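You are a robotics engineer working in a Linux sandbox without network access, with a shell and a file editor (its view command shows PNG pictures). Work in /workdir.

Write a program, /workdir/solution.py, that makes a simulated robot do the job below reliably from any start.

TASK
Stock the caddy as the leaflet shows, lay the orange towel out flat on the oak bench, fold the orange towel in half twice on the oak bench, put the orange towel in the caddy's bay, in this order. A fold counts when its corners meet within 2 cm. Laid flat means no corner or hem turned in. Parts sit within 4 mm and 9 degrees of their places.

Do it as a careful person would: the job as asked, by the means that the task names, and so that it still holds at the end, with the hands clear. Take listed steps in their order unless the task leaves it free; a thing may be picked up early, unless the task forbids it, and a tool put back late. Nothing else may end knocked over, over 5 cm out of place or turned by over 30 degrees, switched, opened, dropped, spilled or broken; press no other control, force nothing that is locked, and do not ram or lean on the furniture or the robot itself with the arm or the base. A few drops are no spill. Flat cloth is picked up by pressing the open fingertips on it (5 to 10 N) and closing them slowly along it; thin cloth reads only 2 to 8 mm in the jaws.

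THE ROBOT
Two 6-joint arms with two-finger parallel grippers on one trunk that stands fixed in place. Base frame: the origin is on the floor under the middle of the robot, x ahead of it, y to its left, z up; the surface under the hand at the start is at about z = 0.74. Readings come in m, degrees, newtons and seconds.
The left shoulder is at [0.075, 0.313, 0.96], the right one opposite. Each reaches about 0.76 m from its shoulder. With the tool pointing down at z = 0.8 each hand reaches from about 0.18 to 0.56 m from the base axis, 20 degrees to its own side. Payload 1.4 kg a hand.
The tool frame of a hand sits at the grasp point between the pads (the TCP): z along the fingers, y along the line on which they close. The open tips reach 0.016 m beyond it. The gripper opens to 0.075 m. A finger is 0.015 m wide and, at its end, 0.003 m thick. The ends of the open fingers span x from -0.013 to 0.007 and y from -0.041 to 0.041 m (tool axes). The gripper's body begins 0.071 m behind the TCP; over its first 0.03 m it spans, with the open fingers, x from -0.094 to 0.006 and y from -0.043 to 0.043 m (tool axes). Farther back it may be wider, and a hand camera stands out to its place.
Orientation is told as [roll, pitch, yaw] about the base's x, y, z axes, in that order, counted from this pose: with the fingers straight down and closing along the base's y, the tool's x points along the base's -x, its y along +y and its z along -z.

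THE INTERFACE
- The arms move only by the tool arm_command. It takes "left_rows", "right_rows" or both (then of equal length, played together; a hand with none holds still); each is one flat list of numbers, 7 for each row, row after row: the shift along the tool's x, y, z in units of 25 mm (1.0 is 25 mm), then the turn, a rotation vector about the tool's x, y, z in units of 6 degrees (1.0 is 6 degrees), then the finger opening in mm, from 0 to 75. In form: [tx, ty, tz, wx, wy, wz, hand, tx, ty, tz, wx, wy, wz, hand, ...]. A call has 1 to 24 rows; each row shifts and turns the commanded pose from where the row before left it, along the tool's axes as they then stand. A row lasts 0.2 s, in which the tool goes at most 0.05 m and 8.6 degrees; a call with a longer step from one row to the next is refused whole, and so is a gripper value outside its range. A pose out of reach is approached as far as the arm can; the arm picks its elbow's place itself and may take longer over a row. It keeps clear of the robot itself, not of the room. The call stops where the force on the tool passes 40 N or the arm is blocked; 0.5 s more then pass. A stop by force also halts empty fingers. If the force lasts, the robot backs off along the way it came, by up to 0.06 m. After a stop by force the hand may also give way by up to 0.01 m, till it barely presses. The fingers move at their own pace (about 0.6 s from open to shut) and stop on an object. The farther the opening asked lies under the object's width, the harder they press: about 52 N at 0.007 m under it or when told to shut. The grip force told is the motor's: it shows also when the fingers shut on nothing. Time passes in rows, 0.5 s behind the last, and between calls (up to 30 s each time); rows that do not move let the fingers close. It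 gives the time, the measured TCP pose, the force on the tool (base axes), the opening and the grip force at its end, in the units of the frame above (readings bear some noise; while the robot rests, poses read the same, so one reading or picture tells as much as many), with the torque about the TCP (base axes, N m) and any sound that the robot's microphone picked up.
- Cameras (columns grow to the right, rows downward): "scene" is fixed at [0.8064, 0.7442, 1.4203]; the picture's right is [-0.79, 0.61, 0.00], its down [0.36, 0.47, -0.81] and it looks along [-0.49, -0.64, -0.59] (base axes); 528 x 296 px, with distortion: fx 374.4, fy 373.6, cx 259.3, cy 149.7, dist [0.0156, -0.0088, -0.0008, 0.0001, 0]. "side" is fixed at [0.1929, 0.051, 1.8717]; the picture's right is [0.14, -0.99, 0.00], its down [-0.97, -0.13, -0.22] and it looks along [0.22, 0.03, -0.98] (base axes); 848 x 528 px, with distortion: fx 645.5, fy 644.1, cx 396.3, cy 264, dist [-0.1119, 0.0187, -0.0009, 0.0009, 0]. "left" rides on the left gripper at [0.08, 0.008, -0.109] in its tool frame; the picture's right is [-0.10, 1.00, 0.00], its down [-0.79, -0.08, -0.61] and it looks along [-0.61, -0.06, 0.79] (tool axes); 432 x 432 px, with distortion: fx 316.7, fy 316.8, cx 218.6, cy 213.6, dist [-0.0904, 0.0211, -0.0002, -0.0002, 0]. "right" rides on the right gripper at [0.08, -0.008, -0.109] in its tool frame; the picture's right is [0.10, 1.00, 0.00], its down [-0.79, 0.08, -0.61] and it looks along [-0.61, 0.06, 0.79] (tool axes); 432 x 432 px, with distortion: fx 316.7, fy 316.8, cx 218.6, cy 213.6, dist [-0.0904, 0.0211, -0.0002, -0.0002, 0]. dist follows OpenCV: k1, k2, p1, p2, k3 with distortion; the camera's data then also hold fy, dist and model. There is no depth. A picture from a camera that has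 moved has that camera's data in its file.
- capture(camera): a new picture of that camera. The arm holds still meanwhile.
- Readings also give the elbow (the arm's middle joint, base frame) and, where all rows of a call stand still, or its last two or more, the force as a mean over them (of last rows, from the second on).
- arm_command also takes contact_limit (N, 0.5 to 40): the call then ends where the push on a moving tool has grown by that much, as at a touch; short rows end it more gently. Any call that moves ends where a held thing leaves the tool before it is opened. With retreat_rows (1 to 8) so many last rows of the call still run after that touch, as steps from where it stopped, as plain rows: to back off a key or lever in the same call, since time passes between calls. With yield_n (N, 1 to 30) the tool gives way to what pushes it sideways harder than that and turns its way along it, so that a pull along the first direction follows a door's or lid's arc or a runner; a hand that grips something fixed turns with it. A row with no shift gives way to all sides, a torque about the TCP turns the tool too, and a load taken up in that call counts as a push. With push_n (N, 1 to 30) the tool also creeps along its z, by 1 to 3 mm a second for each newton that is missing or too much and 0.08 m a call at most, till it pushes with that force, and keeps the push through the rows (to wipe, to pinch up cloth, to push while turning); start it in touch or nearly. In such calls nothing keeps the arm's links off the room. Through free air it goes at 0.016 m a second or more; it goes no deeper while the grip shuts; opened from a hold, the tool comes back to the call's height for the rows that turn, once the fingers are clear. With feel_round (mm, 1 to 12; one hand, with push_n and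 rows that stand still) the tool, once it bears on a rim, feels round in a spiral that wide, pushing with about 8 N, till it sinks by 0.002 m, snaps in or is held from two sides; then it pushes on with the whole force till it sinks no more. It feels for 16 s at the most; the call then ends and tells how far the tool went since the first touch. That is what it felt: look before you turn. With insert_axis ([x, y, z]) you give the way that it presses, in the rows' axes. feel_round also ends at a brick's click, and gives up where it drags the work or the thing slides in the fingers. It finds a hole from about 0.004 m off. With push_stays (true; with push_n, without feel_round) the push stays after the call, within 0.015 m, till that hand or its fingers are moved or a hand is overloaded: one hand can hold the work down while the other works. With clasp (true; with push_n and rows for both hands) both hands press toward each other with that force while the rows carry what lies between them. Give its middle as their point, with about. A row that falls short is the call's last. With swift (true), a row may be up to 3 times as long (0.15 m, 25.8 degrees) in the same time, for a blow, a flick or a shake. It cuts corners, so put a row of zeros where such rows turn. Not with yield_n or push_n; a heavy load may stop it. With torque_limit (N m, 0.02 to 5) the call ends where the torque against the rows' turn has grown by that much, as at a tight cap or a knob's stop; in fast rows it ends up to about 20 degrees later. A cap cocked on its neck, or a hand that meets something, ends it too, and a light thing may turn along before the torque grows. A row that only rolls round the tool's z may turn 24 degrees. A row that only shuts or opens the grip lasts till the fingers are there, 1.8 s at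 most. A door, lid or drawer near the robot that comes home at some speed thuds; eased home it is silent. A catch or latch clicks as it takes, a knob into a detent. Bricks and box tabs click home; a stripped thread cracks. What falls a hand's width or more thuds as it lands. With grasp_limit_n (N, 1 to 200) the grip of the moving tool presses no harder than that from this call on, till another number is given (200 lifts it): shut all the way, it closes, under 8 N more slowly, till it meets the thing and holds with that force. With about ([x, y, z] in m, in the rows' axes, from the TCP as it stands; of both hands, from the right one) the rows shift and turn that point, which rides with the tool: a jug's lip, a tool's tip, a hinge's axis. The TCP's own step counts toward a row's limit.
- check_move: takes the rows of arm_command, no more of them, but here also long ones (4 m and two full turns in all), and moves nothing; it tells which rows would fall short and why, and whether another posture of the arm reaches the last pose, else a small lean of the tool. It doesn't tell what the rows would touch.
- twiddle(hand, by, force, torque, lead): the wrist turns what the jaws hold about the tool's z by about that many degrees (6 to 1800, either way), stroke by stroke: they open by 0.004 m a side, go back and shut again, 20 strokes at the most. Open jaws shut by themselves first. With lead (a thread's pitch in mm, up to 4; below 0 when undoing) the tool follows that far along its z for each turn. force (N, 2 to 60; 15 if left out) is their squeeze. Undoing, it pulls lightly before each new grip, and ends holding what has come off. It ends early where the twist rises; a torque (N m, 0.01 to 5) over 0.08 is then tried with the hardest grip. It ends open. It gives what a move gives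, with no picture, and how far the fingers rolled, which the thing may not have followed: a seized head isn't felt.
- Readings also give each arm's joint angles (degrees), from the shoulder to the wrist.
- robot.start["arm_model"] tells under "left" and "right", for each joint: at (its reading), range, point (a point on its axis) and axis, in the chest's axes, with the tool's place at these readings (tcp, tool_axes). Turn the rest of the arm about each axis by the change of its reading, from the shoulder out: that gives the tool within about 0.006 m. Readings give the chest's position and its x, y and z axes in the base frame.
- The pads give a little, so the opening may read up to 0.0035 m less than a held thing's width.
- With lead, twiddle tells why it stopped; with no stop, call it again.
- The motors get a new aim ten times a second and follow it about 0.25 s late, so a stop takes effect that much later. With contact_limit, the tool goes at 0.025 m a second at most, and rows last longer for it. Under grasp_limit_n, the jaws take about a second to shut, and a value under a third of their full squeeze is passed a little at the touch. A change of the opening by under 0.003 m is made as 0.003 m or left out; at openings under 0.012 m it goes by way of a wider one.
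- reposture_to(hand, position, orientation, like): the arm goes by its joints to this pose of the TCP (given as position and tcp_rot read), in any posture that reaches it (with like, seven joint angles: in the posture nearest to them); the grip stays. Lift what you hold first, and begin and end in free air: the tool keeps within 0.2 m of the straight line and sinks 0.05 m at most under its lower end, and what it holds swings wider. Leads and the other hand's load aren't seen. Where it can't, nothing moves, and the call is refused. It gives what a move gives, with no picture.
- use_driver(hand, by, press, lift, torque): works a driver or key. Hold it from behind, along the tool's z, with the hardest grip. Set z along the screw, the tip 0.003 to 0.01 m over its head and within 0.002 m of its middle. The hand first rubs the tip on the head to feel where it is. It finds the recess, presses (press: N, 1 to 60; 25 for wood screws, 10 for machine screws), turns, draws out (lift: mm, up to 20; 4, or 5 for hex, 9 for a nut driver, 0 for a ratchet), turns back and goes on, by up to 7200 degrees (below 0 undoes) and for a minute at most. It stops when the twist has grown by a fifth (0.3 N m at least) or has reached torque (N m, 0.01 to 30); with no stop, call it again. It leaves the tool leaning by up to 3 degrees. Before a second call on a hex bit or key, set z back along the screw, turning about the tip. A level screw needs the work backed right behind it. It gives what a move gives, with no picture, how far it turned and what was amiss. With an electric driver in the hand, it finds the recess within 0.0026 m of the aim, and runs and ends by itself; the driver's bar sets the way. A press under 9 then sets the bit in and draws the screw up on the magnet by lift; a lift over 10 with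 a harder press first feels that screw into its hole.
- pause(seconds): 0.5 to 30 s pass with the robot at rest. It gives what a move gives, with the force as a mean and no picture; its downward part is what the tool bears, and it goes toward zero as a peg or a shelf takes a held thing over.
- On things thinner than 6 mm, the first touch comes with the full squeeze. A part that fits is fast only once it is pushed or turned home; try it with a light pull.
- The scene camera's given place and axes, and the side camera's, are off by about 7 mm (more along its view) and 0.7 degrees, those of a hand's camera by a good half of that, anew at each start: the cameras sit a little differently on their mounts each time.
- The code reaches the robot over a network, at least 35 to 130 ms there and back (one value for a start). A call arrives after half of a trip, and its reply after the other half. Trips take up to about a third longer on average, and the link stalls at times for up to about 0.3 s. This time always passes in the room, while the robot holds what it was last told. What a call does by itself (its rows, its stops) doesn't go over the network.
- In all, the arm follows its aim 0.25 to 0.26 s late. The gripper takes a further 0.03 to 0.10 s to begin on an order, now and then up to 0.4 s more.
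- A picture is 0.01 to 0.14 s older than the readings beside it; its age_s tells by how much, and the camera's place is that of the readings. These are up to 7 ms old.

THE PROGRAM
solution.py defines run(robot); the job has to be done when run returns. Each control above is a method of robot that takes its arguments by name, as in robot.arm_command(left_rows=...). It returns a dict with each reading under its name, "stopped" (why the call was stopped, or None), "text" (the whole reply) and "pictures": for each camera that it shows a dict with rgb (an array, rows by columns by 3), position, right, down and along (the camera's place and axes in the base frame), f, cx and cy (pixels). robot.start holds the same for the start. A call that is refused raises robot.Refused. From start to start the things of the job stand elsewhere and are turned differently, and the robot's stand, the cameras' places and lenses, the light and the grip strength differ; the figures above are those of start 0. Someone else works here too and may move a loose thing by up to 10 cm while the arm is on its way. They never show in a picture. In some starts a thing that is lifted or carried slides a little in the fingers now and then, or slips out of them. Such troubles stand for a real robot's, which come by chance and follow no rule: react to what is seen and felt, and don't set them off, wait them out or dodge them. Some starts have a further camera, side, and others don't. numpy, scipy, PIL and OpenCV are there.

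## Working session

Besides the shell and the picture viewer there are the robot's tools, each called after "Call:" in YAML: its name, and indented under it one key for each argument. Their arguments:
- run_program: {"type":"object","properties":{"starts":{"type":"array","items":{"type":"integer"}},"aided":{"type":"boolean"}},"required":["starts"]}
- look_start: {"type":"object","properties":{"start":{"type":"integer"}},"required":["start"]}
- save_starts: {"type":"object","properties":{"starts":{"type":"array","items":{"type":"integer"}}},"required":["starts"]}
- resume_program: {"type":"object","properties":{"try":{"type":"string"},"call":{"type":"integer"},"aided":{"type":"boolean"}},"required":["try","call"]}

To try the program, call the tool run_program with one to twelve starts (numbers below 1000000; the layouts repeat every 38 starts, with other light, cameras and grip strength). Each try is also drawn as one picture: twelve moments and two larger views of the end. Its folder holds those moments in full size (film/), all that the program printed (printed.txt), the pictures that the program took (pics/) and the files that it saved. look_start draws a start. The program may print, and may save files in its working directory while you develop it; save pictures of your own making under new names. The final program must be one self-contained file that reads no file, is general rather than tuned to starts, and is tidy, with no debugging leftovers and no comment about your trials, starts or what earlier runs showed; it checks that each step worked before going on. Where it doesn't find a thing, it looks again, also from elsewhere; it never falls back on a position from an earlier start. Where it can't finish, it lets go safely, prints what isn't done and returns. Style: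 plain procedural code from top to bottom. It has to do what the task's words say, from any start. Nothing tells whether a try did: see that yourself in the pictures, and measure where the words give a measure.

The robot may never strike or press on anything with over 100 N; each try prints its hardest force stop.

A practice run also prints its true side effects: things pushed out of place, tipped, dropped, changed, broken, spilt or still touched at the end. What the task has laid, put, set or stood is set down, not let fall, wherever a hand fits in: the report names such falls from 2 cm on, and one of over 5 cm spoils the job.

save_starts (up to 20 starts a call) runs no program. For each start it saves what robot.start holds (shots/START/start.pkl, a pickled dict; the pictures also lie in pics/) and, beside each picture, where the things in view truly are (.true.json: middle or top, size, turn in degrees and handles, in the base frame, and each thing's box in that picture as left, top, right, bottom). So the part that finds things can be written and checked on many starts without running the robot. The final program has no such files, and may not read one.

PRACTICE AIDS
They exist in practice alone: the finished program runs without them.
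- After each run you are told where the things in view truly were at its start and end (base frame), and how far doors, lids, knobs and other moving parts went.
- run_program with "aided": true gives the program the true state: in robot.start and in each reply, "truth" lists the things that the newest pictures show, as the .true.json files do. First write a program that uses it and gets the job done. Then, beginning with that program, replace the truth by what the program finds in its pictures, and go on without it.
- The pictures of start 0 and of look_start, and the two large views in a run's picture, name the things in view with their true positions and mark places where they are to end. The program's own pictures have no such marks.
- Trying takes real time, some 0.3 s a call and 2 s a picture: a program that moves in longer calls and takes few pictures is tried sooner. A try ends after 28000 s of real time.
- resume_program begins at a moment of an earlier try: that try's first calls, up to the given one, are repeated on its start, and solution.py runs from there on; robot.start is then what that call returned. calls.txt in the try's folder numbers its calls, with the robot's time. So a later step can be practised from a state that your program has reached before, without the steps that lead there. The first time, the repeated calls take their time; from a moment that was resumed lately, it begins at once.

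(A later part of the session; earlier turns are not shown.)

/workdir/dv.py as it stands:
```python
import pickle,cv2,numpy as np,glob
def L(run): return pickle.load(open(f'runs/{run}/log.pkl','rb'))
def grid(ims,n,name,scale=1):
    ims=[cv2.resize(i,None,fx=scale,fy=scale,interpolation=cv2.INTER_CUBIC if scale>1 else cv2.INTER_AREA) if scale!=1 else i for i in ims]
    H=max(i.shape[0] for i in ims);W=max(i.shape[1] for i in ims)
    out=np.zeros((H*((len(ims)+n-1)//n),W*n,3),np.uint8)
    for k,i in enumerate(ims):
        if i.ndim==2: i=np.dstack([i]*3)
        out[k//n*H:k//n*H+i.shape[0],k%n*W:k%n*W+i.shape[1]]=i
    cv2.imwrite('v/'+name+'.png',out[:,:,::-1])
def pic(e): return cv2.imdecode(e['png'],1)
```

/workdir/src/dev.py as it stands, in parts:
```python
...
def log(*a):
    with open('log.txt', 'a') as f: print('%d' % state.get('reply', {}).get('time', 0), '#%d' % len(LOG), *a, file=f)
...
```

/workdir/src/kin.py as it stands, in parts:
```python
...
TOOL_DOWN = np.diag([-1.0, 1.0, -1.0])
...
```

Call:
run_program:
  starts: [1,2,3,4,5,6,7,8,9,10,11,35]
  aided: true

```text
start 1: the program ran to its end; ended at 575 s after 399 calls; force stops 0; side effects: none; picture: runs/012_start1/film.png
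truly, at the start (base frame, m): grey cleaning caddy middle [0.46, -0.345, 0.754], turned -93.0 degrees; blue screen spray middle [0.426, 0.383, 0.808], turned -83.0 degrees; red air blower middle [0.351, 0.372, 0.808], turned -83.0 degrees; white swab tube middle [0.37, 0.302, 0.787], turned -83.0 degrees; yellow key brush middle [0.633, 0.315, 0.794], turned 119.0 degrees; green gel tub middle [0.257, 0.36, 0.772], turned -83.0 degrees; purple lube bottle middle [0.243, 0.286, 0.786], turned -83.0 degrees; pink keycap puller middle [0.305, 0.294, 0.798], turned -83.0 degrees; orange towel middle [0.35, 0.088, 0.758], its own corners [[0.304, 0.114, 0.743], [0.292, -0.018, 0.748], [0.483, 0.074, 0.743], [0.372, 0.226, 0.744]], 38% lying open; oak bench top [0.557, 0.03, 0.74], turned -90.0 degrees; caddy's bay top [0.401, -0.342, 0.746], turned -93.0 degrees; beige supplies tray middle [0.336, 0.336, 0.746], turned -83.0 degrees; caddy leaflet middle [0.679, 0.039, 0.873], turned -85.0 degrees
truly, at the end (base frame, m): grey cleaning caddy middle [0.46, -0.345, 0.754], turned -93.0 degrees; blue screen spray middle [0.597, -0.263, 0.81], turned -175.0 degrees; red air blower middle [0.592, -0.327, 0.81], turned 59.0 degrees; white swab tube middle [0.59, -0.389, 0.789], turned 78.0 degrees; yellow key brush middle [0.588, -0.443, 0.8], turned 34.0 degrees; green gel tub middle [0.54, -0.285, 0.774], turned 75.0 degrees; purple lube bottle middle [0.537, -0.359, 0.788], turned -167.0 degrees; pink keycap puller middle [0.533, -0.417, 0.8], turned 153.0 degrees; orange towel middle [0.35, 0.088, 0.758], its own corners [[0.304, 0.114, 0.743], [0.292, -0.018, 0.748], [0.483, 0.074, 0.743], [0.372, 0.226, 0.744]], 38% lying open; oak bench top [0.557, 0.03, 0.74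], turned -90.0 degrees; caddy's bay top [0.401, -0.342, 0.746], turned -93.0 degrees; beige supplies tray middle [0.336, 0.336, 0.746], turned -83.0 degrees; caddy leaflet middle [0.679, 0.039, 0.873], turned -85.0 degrees; light tiles plug middle [0.45, -0.623, 1.0], turned -180.0 degrees; light tiles lead middle [0.392, -0.637, 1.012]

start 2: the program ran to its end; ended at 396 s after 273 calls; force stops 0; side effects: care spray is still touched; picture: runs/012_start2/film.png
truly, at the start (base frame, m): grey cleaning caddy middle [0.507, -0.415, 0.754], turned -79.0 degrees; blue screen spray middle [0.488, 0.375, 0.808], turned -86.0 degrees; red air blower middle [0.413, 0.368, 0.808], turned -86.0 degrees; white swab tube middle [0.428, 0.297, 0.787], turned -86.0 degrees; yellow key brush middle [0.512, 0.277, 0.798], turned 142.0 degrees; green gel tub middle [0.318, 0.361, 0.772], turned -86.0 degrees; purple lube bottle middle [0.301, 0.287, 0.786], turned -86.0 degrees; pink keycap puller middle [0.363, 0.292, 0.798], turned -86.0 degrees; orange towel middle [0.391, 0.036, 0.758], its own corners [[0.355, 0.076, 0.743], [0.303, -0.049, 0.748], [0.511, -0.017, 0.743], [0.448, 0.17, 0.744]], 39% lying open; oak bench top [0.607, -0.02, 0.74], turned -90.0 degrees; caddy's bay top [0.45, -0.426, 0.746], turned -79.0 degrees; beige supplies tray middle [0.396, 0.332, 0.746], turned -86.0 degrees
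truly, at the end (base frame, m): grey cleaning caddy middle [0.507, -0.415, 0.754], turned -79.0 degrees; blue screen spray middle [0.614, -0.299, 0.832], turned 121.0 degrees; red air blower middle [0.634, -0.367, 0.81], turned 153.0 degrees; white swab tube middle [0.645, -0.428, 0.789], turned 149.0 degrees; yellow key brush middle [0.655, -0.481, 0.8], turned 45.0 degrees; green gel tub middle [0.318, 0.361, 0.772], turned -86.0 degrees; purple lube bottle middle [0.301, 0.287, 0.786], turned -86.0 degrees; pink keycap puller middle [0.364, 0.292, 0.798], turned -86.0 degrees; orange towel middle [0.391, 0.036, 0.758], its own corners [[0.355, 0.076, 0.743], [0.303, -0.049, 0.748], [0.511, -0.017, 0.743], [0.448, 0.17, 0.744]], 39% lying open; oak bench top [0.607, -0.02, 0.74], turned -90.0 degrees; caddy's bay top [0.45, -0.426, 0.746], turned -79.0 degrees; beige supplies tray middle [0.396, 0.332, 0.746], turned -86.0 degrees; caddy leaflet middle [0.71, -0.037, 0.873], turned -92.0 degrees; light tiles plug middle [0.5, -0.673, 1.0], turned -180.0 degrees

start 3: the program ran to its end; ended at 503 s after 361 calls; force stops 0; side effects: none; picture: runs/012_start3/film.png
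truly, at the start (base frame, m): grey cleaning caddy middle [0.332, -0.326, 0.754], turned -171.0 degrees; blue screen spray middle [0.415, 0.324, 0.808], turned -86.0 degrees; red air blower middle [0.34, 0.317, 0.808], turned -86.0 degrees; white swab tube middle [0.355, 0.246, 0.787], turned -86.0 degrees; yellow key brush middle [0.51, 0.3, 0.794], turned 16.0 degrees; green gel tub middle [0.245, 0.309, 0.772], turned -86.0 degrees; purple lube bottle middle [0.228, 0.236, 0.786], turned -86.0 degrees; pink keycap puller middle [0.29, 0.241, 0.798], turned -86.0 degrees; orange towel middle [0.414, 0.062, 0.758], its own corners [[0.378, 0.101, 0.743], [0.303, 0.001, 0.75], [0.549, 0.0, 0.743], [0.5, 0.19, 0.744]], 38% lying open; oak bench top [0.557, -0.02, 0.74], turned -90.0 degrees; caddy's bay top [0.323, -0.268, 0.746], turned -171.0 degrees; beige supplies tray middle [0.323, 0.281, 0.746], turned -86.0 degrees; caddy leaflet middle [0.704, -0.046, 0.873], turned -83.0 degrees
truly, at the end (base frame, m): grey cleaning caddy middle [0.332, -0.326, 0.754], turned -171.0 degrees; blue screen spray middle [0.442, -0.441, 0.81], turned 149.0 degrees; red air blower middle [0.378, -0.453, 0.81], turned 131.0 degrees; white swab tube middle [0.317, -0.463, 0.789], turned -105.0 degrees; yellow key brush middle [0.263, -0.472, 0.8], turned -138.0 degrees; green gel tub middle [0.407, -0.391, 0.774], turned -99.0 degrees; purple lube bottle middle [0.336, -0.403, 0.788], turned 166.0 degrees; pink keycap puller middle [0.253, 0.173, 0.751], turned -73.0 degrees; orange towel middle [0.414, 0.062, 0.758], its own corners [[0.378, 0.101, 0.743], [0.303, 0.001, 0.75], [0.549, 0.0, 0.743], [0.5, 0.19, 0.744]], 38% lying open; oak bench top [0.557, -0.02, 0.74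], turned -90.0 degrees; caddy's bay top [0.323, -0.268, 0.746], turned -171.0 degrees; beige supplies tray middle [0.323, 0.281, 0.746], turned -86.0 degrees; light tiles plug middle [0.45, -0.673, 1.0], turned -180.0 degrees; light tiles lead middle [0.392, -0.687, 1.012]

start 4: the program ran to its end; ended at 622 s after 431 calls; force stops 0; side effects: none; picture: runs/012_start4/film.png
truly, at the start (base frame, m): grey cleaning caddy middle [0.535, -0.339, 0.754], turned -27.0 degrees; blue screen spray middle [0.577, 0.373, 0.808], turned -88.0 degrees; red air blower middle [0.502, 0.369, 0.808], turned -88.0 degrees; white swab tube middle [0.515, 0.297, 0.787], turned -88.0 degrees; yellow key brush middle [0.763, 0.344, 0.794], turned -41.0 degrees; green gel tub middle [0.407, 0.365, 0.772], turned -88.0 degrees; purple lube bottle middle [0.387, 0.292, 0.786], turned -88.0 degrees; pink keycap puller middle [0.45, 0.295, 0.798], turned -88.0 degrees; orange towel middle [0.505, 0.096, 0.757], its own corners [[0.467, 0.139, 0.743], [0.412, 0.014, 0.747], [0.612, 0.052, 0.743], [0.584, 0.235, 0.745]], 42% lying open; oak bench top [0.707, 0.03, 0.74], turned -90.0 degrees; caddy's bay top [0.508, -0.391, 0.746], turned -27.0 degrees; beige supplies tray middle [0.483, 0.334, 0.746], turned -88.0 degrees
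truly, at the end (base frame, m): grey cleaning caddy middle [0.535, -0.339, 0.754], turned -27.0 degrees; blue screen spray middle [0.517, -0.18, 0.81], turned 169.0 degrees; red air blower middle [0.573, -0.208, 0.81], turned -152.0 degrees; white swab tube middle [0.628, -0.236, 0.789], turned 170.0 degrees; yellow key brush middle [0.677, -0.261, 0.8], turned -150.0 degrees; green gel tub middle [0.513, -0.243, 0.774], turned -141.0 degrees; purple lube bottle middle [0.579, -0.275, 0.788], turned -164.0 degrees; pink keycap puller middle [0.631, -0.301, 0.8], turned 178.0 degrees; orange towel middle [0.505, 0.096, 0.757], its own corners [[0.467, 0.139, 0.743], [0.412, 0.014, 0.747], [0.612, 0.052, 0.743], [0.584, 0.235, 0.745]], 42% lying open; oak bench top [0.707, 0.03, 0.74], turned -90.0 degrees; caddy's bay top [0.508, -0.391, 0.746], turned -27.0 degrees; beige supplies tray middle [0.483, 0.334, 0.746], turned -88.0 degrees; light tiles plug middle [0.6, -0.623, 1.0], turned -180.0 degrees; light tiles lead middle [0.542, -0.637, 1.012]; caddy leaflet middle [0.886, -0.059, 0.873], turned -90.0 degrees

start 5: the program ran to its end; ended at 598 s after 398 calls; force stops 0; side effects: none; picture: runs/012_start5/film.png
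truly, at the start (base frame, m): grey cleaning caddy middle [0.473, -0.293, 0.754], turned 22.0 degrees; blue screen spray middle [0.518, 0.356, 0.808], turned -89.0 degrees; red air blower middle [0.443, 0.353, 0.808], turned -89.0 degrees; white swab tube middle [0.454, 0.281, 0.787], turned -89.0 degrees; yellow key brush middle [0.59, 0.271, 0.794], turned -43.0 degrees; green gel tub middle [0.348, 0.351, 0.772], turned -89.0 degrees; purple lube bottle middle [0.326, 0.279, 0.786], turned -89.0 degrees; pink keycap puller middle [0.389, 0.28, 0.798], turned -89.0 degrees; orange towel middle [0.514, 0.112, 0.758], its own corners [[0.478, 0.151, 0.743], [0.403, 0.051, 0.75], [0.649, 0.05, 0.743], [0.6, 0.24, 0.744]], 38% lying open; oak bench top [0.658, 0.03, 0.74], turned -90.0 degrees; caddy's bay top [0.495, -0.347, 0.746], turned 22.0 degrees; beige supplies tray middle [0.424, 0.318, 0.746], turned -89.0 degrees
truly, at the end (base frame, m): grey cleaning caddy middle [0.473, -0.293, 0.754], turned 22.0 degrees; blue screen spray middle [0.342, -0.204, 0.81], turned -178.0 degrees; red air blower middle [0.4, -0.179, 0.81], turned -146.0 degrees; white swab tube middle [0.458, -0.156, 0.789], turned -163.0 degrees; yellow key brush middle [0.509, -0.136, 0.8], turned -172.0 degrees; green gel tub middle [0.384, -0.249, 0.774], turned 117.0 degrees; purple lube bottle middle [0.454, -0.218, 0.788], turned 144.0 degrees; pink keycap puller middle [0.508, -0.198, 0.8], turned 132.0 degrees; orange towel middle [0.514, 0.112, 0.758], its own corners [[0.478, 0.151, 0.743], [0.403, 0.051, 0.75], [0.649, 0.05, 0.743], [0.6, 0.24, 0.744]], 38% lying open; oak bench top [0.658, 0.03, 0.74], turned -90.0 degrees; caddy's bay top [0.495, -0.347, 0.746], turned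 22.0 degrees; beige supplies tray middle [0.424, 0.318, 0.746], turned -89.0 degrees; light tiles lead middle [0.492, -0.637, 1.012]; light tiles plug middle [0.55, -0.623, 1.0], turned -180.0 degrees

start 6: the program ran to its end; ended at 566 s after 395 calls; force stops 0; side effects: none; picture: runs/012_start6/film.png
truly, at the start (base frame, m): grey cleaning caddy middle [0.451, -0.374, 0.754], turned 66.0 degrees; blue screen spray middle [0.461, 0.409, 0.808], turned -93.0 degrees; red air blower middle [0.386, 0.411, 0.808], turned -93.0 degrees; white swab tube middle [0.392, 0.339, 0.787], turned -93.0 degrees; yellow key brush middle [0.494, 0.276, 0.794], turned 173.0 degrees; green gel tub middle [0.291, 0.416, 0.772], turned -93.0 degrees; purple lube bottle middle [0.264, 0.346, 0.786], turned -93.0 degrees; pink keycap puller middle [0.327, 0.342, 0.798], turned -93.0 degrees; orange towel middle [0.414, 0.112, 0.758], its own corners [[0.378, 0.151, 0.743], [0.303, 0.051, 0.75], [0.549, 0.05, 0.743], [0.5, 0.24, 0.744]], 38% lying open; oak bench top [0.557, 0.03, 0.74], turned -90.0 degrees; caddy's bay top [0.505, -0.398, 0.746], turned 66.0 degrees; beige supplies tray middle [0.364, 0.378, 0.746], turned -93.0 degrees
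truly, at the end (base frame, m): grey cleaning caddy middle [0.451, -0.374, 0.754], turned 66.0 degrees; blue screen spray middle [0.297, -0.402, 0.81], turned 89.0 degrees; red air blower middle [0.322, -0.345, 0.81], turned 171.0 degrees; white swab tube middle [0.345, -0.288, 0.789], turned 106.0 degrees; yellow key brush middle [0.368, -0.238, 0.8], turned 30.0 degrees; green gel tub middle [0.358, -0.403, 0.774], turned 123.0 degrees; purple lube bottle middle [0.387, -0.335, 0.788], turned 78.0 degrees; pink keycap puller middle [0.41, -0.283, 0.8], turned 166.0 degrees; orange towel middle [0.414, 0.112, 0.758], its own corners [[0.378, 0.151, 0.743], [0.303, 0.051, 0.75], [0.549, 0.05, 0.743], [0.5, 0.24, 0.744]], 38% lying open; oak bench top [0.557, 0.03, 0.74], turned -90.0 degrees; caddy's bay top [0.505, -0.398, 0.746], turned 66.0 degrees; beige supplies tray middle [0.364, 0.378, 0.746], turned -93.0 degrees; light tiles plug middle [0.45, -0.623, 1.0], turned -180.0 degrees; light tiles lead middle [0.392, -0.637, 1.012]

start 7: the program ran to its end; ended at 598 s after 426 calls; force stops 0; side effects: none; picture: runs/012_start7/film.png
truly, at the start (base frame, m): grey cleaning caddy middle [0.446, -0.377, 0.754], turned 63.0 degrees; blue screen spray middle [0.479, 0.391, 0.808], turned -87.0 degrees; red air blower middle [0.404, 0.384, 0.808], turned -87.0 degrees; white swab tube middle [0.418, 0.313, 0.787], turned -87.0 degrees; yellow key brush middle [0.624, 0.342, 0.794], turned -171.0 degrees; green gel tub middle [0.31, 0.379, 0.772], turned -87.0 degrees; purple lube bottle middle [0.291, 0.306, 0.786], turned -87.0 degrees; pink keycap puller middle [0.354, 0.309, 0.798], turned -87.0 degrees; orange towel middle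 [0.422, 0.105, 0.758], its own corners [[0.39, 0.152, 0.743], [0.33, 0.024, 0.748], [0.541, 0.048, 0.743], [0.48, 0.243, 0.743]], 40% lying open; oak bench top [0.607, 0.03, 0.74], turned -90.0 degrees; caddy's bay top [0.498, -0.404, 0.746], turned 63.0 degrees; beige supplies tray middle [0.386, 0.349, 0.746], turned -87.0 degrees
truly, at the end (base frame, m): grey cleaning caddy middle [0.446, -0.377, 0.754], turned 63.0 degrees; blue screen spray middle [0.29, -0.395, 0.81], turned 77.0 degrees; red air blower middle [0.319, -0.339, 0.81], turned 137.0 degrees; white swab tube middle [0.347, -0.284, 0.789], turned 114.0 degrees; yellow key brush middle [0.372, -0.234, 0.8], turned 98.0 degrees; green gel tub middle [0.35, -0.399, 0.774], turned 142.0 degrees; purple lube bottle middle [0.385, -0.333, 0.788], turned 136.0 degrees; pink keycap puller middle [0.411, -0.281, 0.8], turned 175.0 degrees; orange towel middle [0.422, 0.105, 0.758], its own corners [[0.39, 0.152, 0.743], [0.33, 0.024, 0.748], [0.541, 0.048, 0.743], [0.48, 0.243, 0.743]], 40% lying open; oak bench top [0.607, 0.03, 0.74], turned -90.0 degrees; caddy's bay top [0.498, -0.404, 0.746], turned 63.0 degrees; beige supplies tray middle [0.386, 0.349, 0.746], turned -87.0 degrees; light tiles lead middle [0.442, -0.637, 1.012]; light tiles plug middle [0.5, -0.623, 1.0], turned -180.0 degrees

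start 8: the program ran to its end; ended at 627 s after 424 calls; force stops 0; side effects: none; picture: runs/012_start8/film.png
truly, at the start (base frame, m): grey cleaning caddy middle [0.414, -0.446, 0.754], turned -95.0 degrees; blue screen spray middle [0.488, 0.322, 0.808], turned -93.0 degrees; red air blower middle [0.413, 0.324, 0.808], turned -93.0 degrees; white swab tube middle [0.419, 0.252, 0.787], turned -93.0 degrees; yellow key brush middle [0.492, 0.251, 0.798], turned -108.0 degrees; green gel tub middle [0.318, 0.329, 0.772], turned -93.0 degrees; purple lube bottle middle [0.291, 0.258, 0.786], turned -93.0 degrees; pink keycap puller middle [0.354, 0.255, 0.798], turned -93.0 degrees; orange towel middle [0.341, 0.014, 0.757], its own corners [[0.293, 0.04, 0.743], [0.279, -0.092, 0.753], [0.469, -0.011, 0.743], [0.359, 0.17, 0.744]], 41% lying open; oak bench top [0.557, -0.07, 0.74], turned -90.0 degrees; caddy's bay top [0.356, -0.441, 0.746], turned -95.0 degrees; beige supplies tray middle [0.391, 0.291, 0.746], turned -93.0 degrees; caddy leaflet middle [0.741, -0.097, 0.873], turned -102.0 degrees
truly, at the end (base frame, m): grey cleaning caddy middle [0.414, -0.446, 0.754], turned -95.0 degrees; blue screen spray middle [0.554, -0.37, 0.81], turned -126.0 degrees; red air blower middle [0.549, -0.433, 0.81], turned -150.0 degrees; white swab tube middle [0.543, -0.495, 0.789], turned 140.0 degrees; yellow key brush middle [0.538, -0.551, 0.8], turned 146.0 degrees; green gel tub middle [0.497, -0.39, 0.774], turned -163.0 degrees; purple lube bottle middle [0.49, -0.463, 0.788], turned -143.0 degrees; pink keycap puller middle [0.485, -0.521, 0.8], turned 167.0 degrees; orange towel middle [0.341, 0.014, 0.757], its own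 corners [[0.293, 0.04, 0.743], [0.279, -0.092, 0.753], [0.469, -0.011, 0.743], [0.359, 0.17, 0.744]], 41% lying open; oak bench top [0.557, -0.07, 0.74], turned -90.0 degrees; caddy's bay top [0.356, -0.441, 0.746], turned -95.0 degrees; beige supplies tray middle [0.391, 0.291, 0.746], turned -93.0 degrees; light tiles plug middle [0.45, -0.723, 1.0], turned -180.0 degrees; light tiles lead middle [0.392, -0.737, 1.012]; caddy leaflet middle [0.741, -0.097, 0.873], turned -102.0 degrees

start 9: the program ran to its end; ended at 558 s after 384 calls; force stops 0; side effects: none; picture: runs/012_start9/film.png
truly, at the start (base frame, m): grey cleaning caddy middle [0.554, -0.425, 0.754], turned -1.0 degrees; blue screen spray middle [0.599, 0.278, 0.808], turned -89.0 degrees; red air blower middle [0.524, 0.275, 0.808], turned -89.0 degrees; white swab tube middle [0.535, 0.203, 0.787], turned -89.0 degrees; yellow key brush middle [0.699, 0.154, 0.794], turned 41.0 degrees; green gel tub middle [0.429, 0.272, 0.772], turned -89.0 degrees; purple lube bottle middle [0.407, 0.2, 0.786], turned -89.0 degrees; pink keycap puller middle [0.47, 0.201, 0.798], turned -89.0 degrees; orange towel middle [0.514, -0.069, 0.757], its own corners [[0.481, -0.027, 0.743], [0.419, -0.149, 0.748], [0.634, -0.136, 0.743], [0.588, 0.075, 0.744]], 41% lying open; oak bench top [0.707, -0.12, 0.74], turned -90.0 degrees; caddy's bay top [0.553, -0.483, 0.746], turned -1.0 degrees; beige supplies tray middle [0.505, 0.24, 0.746], turned -89.0 degrees
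truly, at the end (base frame, m): grey cleaning caddy middle [0.554, -0.425, 0.754], turned -1.0 degrees; blue screen spray middle [0.469, -0.291, 0.81], turned -179.0 degrees; red air blower middle [0.532, -0.292, 0.81], turned -150.0 degrees; white swab tube middle [0.596, -0.226, 0.755], turned 52.0 degrees; yellow key brush middle [0.649, -0.294, 0.8], turned -55.0 degrees; green gel tub middle [0.489, -0.347, 0.774], turned 102.0 degrees; purple lube bottle middle [0.566, -0.35, 0.788], turned -105.0 degrees; pink keycap puller middle [0.623, -0.349, 0.8], turned -84.0 degrees; orange towel middle [0.514, -0.069, 0.757], its own corners [[0.481, -0.027, 0.743], [0.419, -0.149, 0.748], [0.634, -0.136, 0.743], [0.588, 0.075, 0.744]], 41% lying open; oak bench top [0.707, -0.12, 0.74], turned -90.0 degrees; caddy's bay top [0.553, -0.483, 0.746], turned -1.0 degrees; beige supplies tray middle [0.504, 0.24, 0.746], turned -89.0 degrees; caddy leaflet middle [0.879, -0.24, 0.873], turned -72.0 degrees

start 10: the program ran to its end; ended at 48 s after 25 calls; force stops 0; side effects: none; picture: runs/012_start10/film.png
truly, at the start (base frame, m): grey cleaning caddy middle [0.499, -0.39, 0.754], turned 2.0 degrees; blue screen spray middle [0.589, 0.33, 0.808], turned -92.0 degrees; red air blower middle [0.514, 0.331, 0.808], turned -92.0 degrees; white swab tube middle [0.521, 0.259, 0.787], turned -92.0 degrees; yellow key brush middle [0.665, 0.284, 0.794], turned 0.0 degrees; green gel tub middle [0.419, 0.335, 0.772], turned -92.0 degrees; purple lube bottle middle [0.393, 0.264, 0.786], turned -92.0 degrees; pink keycap puller middle [0.456, 0.262, 0.798], turned -92.0 degrees; orange towel middle [0.564, 0.062, 0.758], its own corners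 [[0.528, 0.101, 0.743], [0.453, 0.001, 0.75], [0.699, 0.0, 0.743], [0.65, 0.19, 0.744]], 38% lying open; oak bench top [0.707, -0.02, 0.74], turned -90.0 degrees; caddy's bay top [0.501, -0.448, 0.746], turned 2.0 degrees; beige supplies tray middle [0.493, 0.298, 0.746], turned -92.0 degrees
truly, at the end (base frame, m): grey cleaning caddy middle [0.499, -0.39, 0.754], turned 2.0 degrees; blue screen spray middle [0.589, 0.33, 0.808], turned -92.0 degrees; red air blower middle [0.514, 0.331, 0.808], turned -92.0 degrees; white swab tube middle [0.521, 0.259, 0.787], turned -92.0 degrees; yellow key brush middle [0.665, 0.284, 0.794], turned 0.0 degrees; green gel tub middle [0.419, 0.335, 0.772], turned -92.0 degrees; purple lube bottle middle [0.393, 0.264, 0.786], turned -92.0 degrees; pink keycap puller middle [0.456, 0.262, 0.798], turned -92.0 degrees; orange towel middle [0.564, 0.062, 0.758], its own corners [[0.528, 0.101, 0.743], [0.453, 0.001, 0.75], [0.699, 0.0, 0.743], [0.65, 0.19, 0.744]], 38% lying open; oak bench top [0.707, -0.02, 0.74], turned -90.0 degrees; caddy's bay top [0.501, -0.448, 0.746], turned 2.0 degrees; beige supplies tray middle [0.493, 0.298, 0.746], turned -92.0 degrees; light tiles lead middle [0.542, -0.687, 1.012]
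CRASH

start 11: the program ran to its end; ended at 484 s after 322 calls; force stops 0; side effects: none; picture: runs/012_start11/film.png
truly, at the start (base frame, m): grey cleaning caddy middle [0.321, -0.293, 0.754], turned -4.0 degrees; blue screen spray middle [0.419, 0.29, 0.808], turned -82.0 degrees; red air blower middle [0.345, 0.278, 0.808], turned -82.0 degrees; white swab tube middle [0.364, 0.208, 0.787], turned -82.0 degrees; yellow key brush middle [0.519, 0.219, 0.794], turned -75.0 degrees; green gel tub middle [0.251, 0.265, 0.772], turned -82.0 degrees; purple lube bottle middle [0.237, 0.191, 0.786], turned -82.0 degrees; pink keycap puller middle [0.3, 0.199, 0.798], turned -82.0 degrees; orange towel middle [0.414, 0.012, 0.758], its own corners [[0.378, 0.051, 0.743], [0.303, -0.049, 0.75], [0.549, -0.05, 0.743], [0.5, 0.14, 0.744]], 38% lying open; oak bench top [0.557, -0.07, 0.74], turned -90.0 degrees; caddy's bay top [0.317, -0.351, 0.746], turned -4.0 degrees; beige supplies tray middle [0.329, 0.242, 0.746], turned -82.0 degrees; caddy leaflet middle [0.734, -0.18, 0.873], turned -73.0 degrees
truly, at the end (base frame, m): grey cleaning caddy middle [0.321, -0.293, 0.754], turned -4.0 degrees; blue screen spray middle [0.243, -0.154, 0.81], turned -87.0 degrees; red air blower middle [0.306, -0.16, 0.81], turned 162.0 degrees; white swab tube middle [0.369, -0.163, 0.789], turned -118.0 degrees; yellow key brush middle [0.424, -0.168, 0.8], turned 180.0 degrees; green gel tub middle [0.265, -0.212, 0.774], turned 133.0 degrees; purple lube bottle middle [0.338, -0.218, 0.788], turned -91.0 degrees; pink keycap puller middle [0.396, -0.222, 0.8], turned -137.0 degrees; orange towel middle [0.414, 0.012, 0.758], its own corners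 [[0.378, 0.051, 0.743], [0.303, -0.049, 0.75], [0.549, -0.05, 0.743], [0.5, 0.14, 0.744]], 38% lying open; oak bench top [0.557, -0.07, 0.74], turned -90.0 degrees; caddy's bay top [0.317, -0.351, 0.746], turned -4.0 degrees; beige supplies tray middle [0.329, 0.242, 0.746], turned -82.0 degrees

start 35: the program ran to its end; ended at 589 s after 403 calls; force stops 0; side effects: none; picture: runs/012_start35/film.png
truly, at the start (base frame, m): grey cleaning caddy middle [0.455, -0.198, 0.754], turned -4.0 degrees; blue screen spray middle [0.522, 0.362, 0.808], turned -89.0 degrees; red air blower middle [0.448, 0.359, 0.808], turned -89.0 degrees; white swab tube middle [0.458, 0.287, 0.787], turned -89.0 degrees; yellow key brush middle [0.632, 0.306, 0.794], turned -163.0 degrees; green gel tub middle [0.353, 0.358, 0.772], turned -89.0 degrees; purple lube bottle middle [0.33, 0.286, 0.786], turned -89.0 degrees; pink keycap puller middle [0.393, 0.287, 0.798], turned -89.0 degrees; orange towel middle [0.483, 0.093, 0.758], its own corners [[0.45, 0.14, 0.743], [0.387, 0.013, 0.748], [0.599, 0.037, 0.743], [0.561, 0.221, 0.745]], 40% lying open; oak bench top [0.658, 0.03, 0.74], turned -90.0 degrees; caddy's bay top [0.45, -0.256, 0.746], turned -4.0 degrees; beige supplies tray middle [0.428, 0.325, 0.746], turned -89.0 degrees
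truly, at the end (base frame, m): grey cleaning caddy middle [0.455, -0.198, 0.754], turned -4.0 degrees; blue screen spray middle [0.378, -0.059, 0.81], turned -176.0 degrees; red air blower middle [0.439, -0.063, 0.81], turned -140.0 degrees; white swab tube middle [0.503, -0.069, 0.789], turned -176.0 degrees; yellow key brush middle [0.557, -0.072, 0.8], turned 118.0 degrees; green gel tub middle [0.398, -0.117, 0.774], turned 81.0 degrees; purple lube bottle middle [0.472, -0.122, 0.788], turned -153.0 degrees; pink keycap puller middle [0.529, -0.127, 0.8], turned -170.0 degrees; orange towel middle [0.483, 0.093, 0.758], its own corners [[0.45, 0.14, 0.743], [0.387, 0.013, 0.748], [0.599, 0.037, 0.743], [0.561, 0.221, 0.745]], 40% lying open; oak bench top [0.658, 0.03, 0.74], turned -90.0 degrees; caddy's bay top [0.45, -0.256, 0.746], turned -4.0 degrees; beige supplies tray middle [0.428, 0.325, 0.746], turned -89.0 degrees; caddy leaflet middle [0.832, -0.097, 0.873], turned -108.0 degrees
```

```bash
cd /workdir
for s in 1 2 3 4 5 6 7 8 9 10 11 35; do echo "== $s"; grep -E 'MOVED|LOST|STUCK|False|END|Error|None$| rim |found' runs/012_start$s/log.txt | cut -c1-170; done; tail -12 runs/012_start10/log.txt | cut -c1-200
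```

```text
== 1
327 #48 hover blue None
554 #73 rim green err[-1.  -0.  -1.6] tilt 1 miss[ 4.2 -0.7  0. ] tilt 1
574 #75 END real 856 cpu 45
== 2
175 #30 hover white None
276 #39 rim red err[ 1.7 -1.1  0.2] tilt 3 miss[ 2.2 -0.7 -1. ] tilt 3
362 #49 rim blue err[22.2  2.8  4.6] tilt 0 miss[-9.9 -6.   0. ] tilt 0
363 #50 hover blue None
369 #51 rim blue err[6.9 0.7 0.9] tilt 2 miss[-3.9 -2.   0. ] tilt 2
378 #53 rim blue err[9.  2.  4.2] tilt 1 miss[ 4.1 -3.   4. ] tilt 1
394 #55 rim blue err[2.7 0.5 0.9] tilt 4 miss[-3.9  4.   1. ] tilt 4
395 #55 STUCK blue right time: 395.9
395 #55 STOCK blue False
395 #55 END real 572 cpu 28
== 3
106 #22 rim yellow err[-2.9  0.9  0.3] tilt 1 miss[ 3.4  0.5 -0. ] tilt 1
146 #25 MOVED pink keycap puller [0.29, 0.241, 0.798] [0.253, 0.173, 0.751] 90
250 #36 rim red err[-3.3  1.5 -0.5] tilt 1 miss[ 1.7 -0.5 -5. ] tilt 1
259 #38 rim red err[-3.3  0.1 -3. ] tilt 2 miss[ 3.7  0.5 -1. ] tilt 2
358 #49 pick pink None
382 #57 STOCK pink False
502 #69 END real 737 cpu 39
== 4
584 #72 rim green err[ 1.6  1.6 -0.8] tilt 1 miss[ 4.6 -3.6  0. ] tilt 1
596 #74 rim green err[ 1.6  1.7 -1.4] tilt 1 miss[ 4.6 -2.6  0. ] tilt 1
621 #76 END real 896 cpu 44
== 5
423 #55 rim pink err[ 0.9  0.2 -0.9] tilt 2 miss[ 0.5  0.9 -0. ] tilt 2
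597 #73 END real 869 cpu 46
== 6
401 #57 rim pink err[ 0.   2.1 -1.7] tilt 1 miss[ 3.3 -3.1 -0. ] tilt 1
565 #75 END real 827 cpu 43
== 7
177 #30 rim white err[-0.6 -0.6 -2.8] tilt 0 miss[-0.2  2.6  0. ] tilt 0
308 #45 pick blue None
319 #49 found blue m0.89 n93 err[-2.5  1.2 -0. ] tilt 0
326 #50 pick blue None
337 #54 found blue m0.91 n96 err[-2.7  0.3 -0. ] tilt 0
596 #83 END real 879 cpu 44
== 8
338 #49 rim blue err[-2.2 -0.9 -0.3] tilt 0 miss[1.4 0.  0. ] tilt 0
351 #51 rim blue err[-2.3 -0.5 -0.6] tilt 0 miss[2.4 2.  0. ] tilt 0
438 #61 rim pink err[-2.6 -0.6 -0.9] tilt 0 miss[ 3.7 -4.1  0. ] tilt 0
605 #79 rim green err[-2.  -0.7 -1.5] tilt 1 miss[ 1.1 -1.9 -1. ] tilt 1
626 #81 END real 924 cpu 45
== 9
44 #16 plan right yellow -1000000000.0 None
140 #25 pick white None
150 #27 found white m0.81 n72 err[ 0.1 -0.6 -0.5] tilt 0
159 #28 pick white None
168 #30 found white m0.80 n71 err[ 0.4 -0.3 -0.4] tilt 0
177 #31 pick white None
186 #33 found white m0.89 n79 err[ 0.3 -0.7 -0.3] tilt 0
214 #36 hover white None
373 #53 rim blue err[ 0.3  0.4 -2.4] tilt 1 miss[ 3.7 -2.9  0. ] tilt 1
420 #59 rim pink err[ 3.6  3.5 -7.9] tilt 1 miss[ 2.2 -3.3 18. ] tilt 1
557 #73 END real 797 cpu 46
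== 10
KeyError: 'front'
47 #16 END real 111 cpu 31
== 11
483 #58 END real 723 cpu 42
== 35
566 #71 rim green err[-0.3 -1.4 -0.3] tilt 1 miss[4.3 3.1 0. ] tilt 1
588 #73 END real 868 cpu 48
47 #14 move l 29  [0.3307 0.2995 0.9779] [ 0.7 -0.5 -2.1] 75.0  
47 #14 move r 29  [ 0.3311 -0.2979  0.9783] [ 1.1  2.1 -1.7] 75.0  
47 #16 Traceback (most recent call last):
  File "solution.py", line 1485, in run
    job(robot)
    ~~~^^^^^^^
  File "solution.py", line 1444, in run
    log('survey', survey(), {n: truth_of(t) for n, t in state['things'].items() if n in PROFILES or n == 'caddy'}, state['front'])
                                                                                                                   ~~~~~^^^^^^^^^
KeyError: 'front'

47 #16 END real 111 cpu 31
```

```bash
cd /workdir && python - <<'EOF'
import re,glob,numpy as np
for s in (1,2,3,4,5,6,7,8,9,11,35):
    prev=None; out=[]
    for l in open(f'runs/012_start{s}/log.txt'):
        if ' gripped ' in l: prev=None; g=l.split()[-1]
        m=re.search(r'#(\d+) carried (\w+) .*?err\[(.*?)\] tilt (\S+) tool \[(.*?)\] (\S+)',l)
        if m:
            e=np.array(m[3].split(),float); tl=np.linalg.norm(np.array(m[5].split(),float))
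            if np.abs(e).max()>5.5 or abs(float(m[4])-tl)>3.5: out.append(f'#{m[1]} {m[2]} {e} tilt{m[4]} exp{tl:.0f} w{m[6]}')
    print(s,out)
EOF
grep -h 'gripped red' runs/012_*/log.txt | awk '{print $NF}' | tr '\n' ' '
echo; sed -n '/#23 STOCK/,/#26/p' runs/012_start3/log.txt | grep -v nudge | cut -c1-200
```

```text
1 ['#31 white [-2.   6.   1.3] tilt2 exp1 w29.3', '#39 red [-1.   6.9  2. ] tilt3 exp3 w40.2']
2 ['#30 white [-12.2   2.7 -27.1] tilt3 exp2 w29.8', '#48 blue [7.9 2.  1.3] tilt2 exp1 w35.3', '#50 blue [40.5  7.3 35.8] tilt3 exp3 w35.3', '#52 blue [10.1  2.3  1.2] tilt2 exp2 w35.3', '#54 blue [ 6.5  1.4 -7.2] tilt1 exp1 w35.0']
3 []
4 []
5 ['#71 green [ 4.8  5.  17.4] tilt0 exp0 w50.1']
6 ['#26 white [-1.2 -5.8  7.1] tilt1 exp1 w29.3', '#35 red [-0.5 -3.9  6. ] tilt3 exp1 w39.0', '#44 blue [ 0.5 -3.4  6.2] tilt3 exp1 w35.0', '#52 pink [-0.4  0.4  5.7] tilt1 exp1 w19.5']
7 []
8 ['#18 yellow [ 3.7 -5.2 10. ] tilt2 exp1 w25.4', '#27 white [ 2.5 -5.6  8.8] tilt3 exp2 w29.5', '#31 white [-4.6  5.9 -0.6] tilt1 exp1 w30.1', '#36 red [ 0.7 -0.7  6.9] tilt3 exp1 w38.4', '#39 red [-4.7  6.1 -0.7] tilt1 exp1 w40.6', '#44 blue [-0.4  0.2  7.1] tilt2 exp1 w35.0', '#56 pink [-1.5  1.   6.6] tilt3 exp3 w19.5']
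9 ['#35 white [0.6 6.5 0.3] tilt7 exp8 w29.2', '#36 white [ 5.2  4.7 -7.4] tilt1 exp1 w29.2', '#58 pink [ 3.4  5.3 -6.7] tilt2 exp1 w20.9', '#64 purple [ 2.2  5.8 -3.6] tilt2 exp0 w24.8']
11 ['#17 yellow [-0.2 -1.   6.3] tilt1 exp0 w24.6', '#29 red [-3.1  0.9  5.8] tilt2 exp1 w38.1']
35 []
0.0433 0.0433 0.0432 0.0447 0.0444 0.0446 0.0434 0.0413 0.0445 0.0414 0.0432 0.0432 0.0433 0.0429 0.0447 0.0415 0.0425 0.0432 0.0415 0.0425 0.045 0.0454 
```

```bash
cd /workdir && sed -n '/#33 found/,/STOCK white/p' runs/012_start9/log.txt | cut -c1-170 | tail -38; echo;  sed -n '/#47 /,/#50 /p' runs/012_start2/log.txt | cut -c1-170 | tail -42
```

```text
186 #33 found white m0.89 n79 err[ 0.3 -0.7 -0.3] tilt 0
186 #33 plan right white 5.1 (58, 0.084, 8.8, 16.0, 0.0433)
186 #33 travel l 0.0 0.022 [0.121 0.075]
189 #33 move l 7  [0.2881 0.3882 0.9734] [-1.9 -1.8  3.4] 45.4  
189 #33 travel r 0.0 0.014 [0.077 0.036]
195 #33 move r 24  [0.5021 0.1807 0.899 ] [-0.2 -1.4  1. ] 51.8  
195 #34 pick white m0.47 n37 err[6.5 4.6 0.8] tilt 0
197 #34 move r 7  [0.5444 0.2089 0.8353] [2.9 1.3 6.5] 51.8  
198 #34 nudge r [-2.9 -1.3 -5. ] [ 1.4  2.1 -1.8] [2.8 3.5 1.5] 
199 #34 nudge r [-4.3 -3.4 -4.8] [-1.3 -1.6  0.6] [3.6 4.3 2.9] 
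200 #34 nudge r [-2.9 -1.8 -5. ] [-0.2 -0.7  0.3] [2.2 2.5 2.9] 
201 #34 nudge r [-2.7 -1.  -5. ] [-0.6  0.2  0.5] [3.9 3.  3.4] 
202 #34 nudge r [-2.1 -1.2 -5. ] [-0.4  1.1 -0. ] [2.9 3.6 3.4] 
203 #34 nudge r [-1.7 -2.4 -5. ] [-0.3 -0.3  0.4] [3.6 3.6 2.9] 
204 #34 gripped white 0.0292
205 #34 move r 6  [0.5392 0.2059 0.8546] [-1.7 -2.4 -7.1] 29.2  
205 #35 carried white err[0.6 6.5 0.3] tilt 7 tool [-6.  5.] 29.2
205 #35 held right white None 
205 #35 travel r 0.24 -0.0 [0.01  0.023]
214 #35 move r 33  [ 0.5948 -0.2978  0.8765] [ 0.1 -0.3 -5.9] 29.2  
214 #36 carried white err[ 5.2  4.7 -7.4] tilt 1 tool [-0.  1.] 29.2
214 #36 held right white None 
214 #36 hover white None
216 #36 move r 3  [ 0.5946 -0.2961  0.8694] [-0.1  1.4 -1. ] 29.2  
217 #36 nudge r [ 1.  -0.9 -2.8] [ 0.5  0.3 -3.6] [-0.3 -0.3  0.8] 
218 #36 nudge r [ 0.7 -1.3 -2.8] [-0.2  0.2 -4.4] [-0.7  0.3  0.2] 
219 #36 nudge r [ 1.4 -1.5 -0.5] [-0.2 -1.3 -1.9] [-1.1 -0.1  1. ] 
220 #36 nudge r [ 1.7 -0.3 -2.8] [ 0.1 -0.3 -5.5] [-2.7  0.4  1.6] 
220 #36 nudge r [ 0.   0.  -2.8] [ 1.1 -0.  -2. ] [-3.2  0.   0.6] 
220 #36 in [-0.9 -0.1 -6.3] 5
221 #36 nudge r [-0. -0. -4.] [ 1. -0. -2.] [-0.8  0.9  1. ] 
222 #36 nudge r [-0. -0. -4.] [ 2.3 -0.5 -0.3] [-1.8  0.2  1.2] 
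223 #36 nudge r [-0. -0. -4.] [ 2.  -0.2 -0.3] [-1.6 -0.1  1.8] 
224 #36 nudge r [-0. -0. -4.] [ 2.  -0.2 -0.1] [-3.2  1.2  2.8] 
224 #36 floor white [10.1 -1.2 -9. ]
228 #36 move r 7  [ 0.5661 -0.2986  0.9196] [ 2.3 -0.1  3.4] 44.3  
228 #37 left in white miss[  3.1  65.7 -56. ] tilt 89
228 #37 STOCK white True

349 #47 carried blue err[ 0.2 -1.8 -0.2] tilt 1 tool [ 0. -0.] 35.3
349 #47 held right blue (0.61, array([ 0.5,  1.9, -0.2])) m0.61 n47 err[ 0.4  0.1 -0.4] tilt 1
349 #47 travel r 0.06 0.001 [0.032 0.021]
356 #47 move r 27  [ 0.6279 -0.3003  0.8659] [4.1 3.8 1.1] 35.3  
356 #48 carried blue err[7.9 2.  1.3] tilt 2 tool [ 1. -0.] 35.3
356 #48 held right blue (0.6, array([-0. ,  0. , -0.2])) m0.60 n52 err[7.9 1.8 1.1] tilt 2
356 #48 hover blue m0.99 n150 err[ 6.8 -1.   0.5] tilt 0
358 #48 move r 5  [ 0.626  -0.3032  0.8484] [-2.7  0.6 -5.2] 35.3  
360 #48 nudge r [ 3.  -1.2 -2.8] [ 2.2 -1.2 -3.9] [ 4.4  1.3 -0.4] 
361 #48 nudge r [ 2.4  0.1 -0.5] [ 0.7 -0.5 -6. ] [4.4 0.8 1.1] 
362 #48 nudge r [ 0.   0.  -2.8] [ 5.  -0.7  7.1] [ 4.9 -0.3 -0.4] 
362 #48 in [ 4.7 -2.   4.1] 3
362 #49 rim blue err[22.2  2.8  4.6] tilt 0 miss[-9.9 -6.   0. ] tilt 0
363 #49 move r 4  [ 0.6309 -0.303   0.8839] [ 2.2  0.9 18.3] 35.3  
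363 #50 carried blue err[40.5  7.3 35.8] tilt 3 tool [ 2. -2.] 35.3
```

```bash
cd /workdir && grep -E 'plan right blue|#5[0-4] (move|travel)' runs/012_start2/log.txt | cut -c1-170 | head; python - <<'EOF'
exec(open('lib.py').read())
D=L('012_start2')['log']
for k in (39,47,48,49,50,51,52,53,54,55): e=D[k-1]; print(k,np.round(e['joints'],1),np.round(e['tool'][0],4),np.round(Rotation.from_matrix(e['tool'][1]@TOOL_DOWN).as_euler('xyz',degrees=True),1))
print(np.round(D[47]['unknowns']['right'],1)); print(np.round(D[20]['unknowns']['right'],1))
ims=[pic(D[k-1]) for k in (48,49,50,52)]
D=L('012_start9')['log']; ims+=[pic(D[k-1]) for k in (25,34,35,36)]
D=L('012_start3')['log']; ims+=[pic(D[k-1]) for k in (17,24,25)]
D=L('012_start7')['log']; ims+=[pic(D[k-1]) for k in (45,)]
grid(ims,4,'a',0.9)
EOF
sed -n '/#23 /,/#25 MOVED/p' runs/012_start3/log.txt | grep -v nudge | cut -c1-150 | tail -14; grep -n MOVED runs/012_start3/log.txt
```

```text
301 #41 plan right blue 12.8 (50, 0.072, 15.6, 14.2, 0.0193)
331 #45 plan right blue 12.8 (50, 0.072, 15.7, 14.2, 0.0193)
366 #50 move r 9  [ 0.6199 -0.3053  0.8422] [ -4.1  -1.5 -10.8] 35.3  
371 #51 move r 4  [ 0.6206 -0.3038  0.8542] [ -3.4   0.  -10.8] 35.3  
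373 #52 move r 4  [ 0.6363 -0.3017  0.8567] [5.2 1.3 2.4] 35.0  
379 #53 move r 4  [ 0.6261 -0.3045  0.8602] [-5.  -1.5 -6.1] 35.0  
381 #54 move r 5  [ 0.6322 -0.2983  0.8852] [11.3 -0.1 36. ] 35.0  
39 [ 1.7 60.2 61.3 25.3 50.7 41.7] [ 0.6395 -0.3659  0.823 ] [  1.5 -51.9 -52.7]
47 [ 23.2  -0.3 154.8 -19.6  90.7   0. ] [ 0.347  -0.1663  0.8444] [ -0.8 -50.1  26. ]
48 [ 8.9 67.9 33.2 60.4 44.7 60.8] [ 0.6285 -0.2999  0.8651] [  0.4 -49.2 -60. ]
49 [ 8.5 77.1 19.5 66.5 43.7 61.3] [ 0.6341 -0.3057  0.8446] [ -1.7 -49.5 -59.5]
50 [ 8.8 67.3 31.3 61.5 43.8 60.9] [ 0.6318 -0.3022  0.8818] [  2.3 -50.5 -61.9]
51 [ 9.4 71.5 32.  60.6 41.6 61.2] [ 0.6253 -0.303   0.8414] [ -4.3 -50.9 -57.4]
52 [ 9.  70.8 30.  64.2 43.3 61.3] [ 0.6213 -0.3031  0.8532] [ -4.4 -49.1 -57. ]
53 [ 8.9 70.4 33.  57.9 43.3 60.9] [ 0.6335 -0.3027  0.8462] [  0.2 -50.5 -60.5]
54 [ 8.9 73.3 23.4 67.  43.2 61.3] [ 0.6275 -0.3038  0.8609] [ -2.8 -49.7 -58.4]
55 [ 9.9 62.7 49.8 47.8 42.3 62.4] [ 0.6205 -0.2966  0.8422] [  3.1 -51.7 -63. ]
[-0.1  0.  -0.2 -5.6 -0.  -0.8  0.7 -1.  -0.1 -1.3  1.8  0.3 -0.8  0.3
 -0.3  0.1  0.1 -1.9  3.3 -9. ]
[-0.1  0.1 -0.1 -5.8 -0.8 -1.4  1.5 -0.5  0.  -1.3  1.3  0.  -0.4 -0.3
 -0.4 -0.1  0.1 -1.5  3.  -9.1]
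110 #23 move r 6  [ 0.261  -0.4706  0.8336] [-1.5  2.6 -5.1] 24.4  
116 #23 in [-1.6  1.  -7.6] 6
122 #23 floor yellow [ -1.6   1.1 -22.7]
126 #23 move r 7  [ 0.2647 -0.4737  0.8835] [ 1.2 -1.1  3.2] 45.4  
126 #24 left in yellow miss[  0.4   0.5 -22. ] tilt 0
126 #24 STOCK yellow True
126 #24 plan right white 9.6 (40, 0.084, 15.6, 12.6, 0.0459)
126 #24 travel r 0.03 0.01 [0.015 0.039]
136 #24 move r 34  [0.3363 0.2248 0.8975] [ 0.1 -0.2 -5.7] 52.4  
136 #25 pick white m0.65 n60 err[5.3 1.1 0.8] tilt 0
138 #25 move r 6  [0.3618 0.2483 0.8356] [1.6 1.1 6.8] 52.4  
144 #25 gripped white 0.0301
146 #25 move r 5  [0.3602 0.2463 0.8597] [-1.8 -3.6 -5.7] 30.1  
146 #25 MOVED pink keycap puller [0.29, 0.241, 0.798] [0.253, 0.173, 0.751] 90
114:146 #25 MOVED pink keycap puller [0.29, 0.241, 0.798] [0.253, 0.173, 0.751] 90
```

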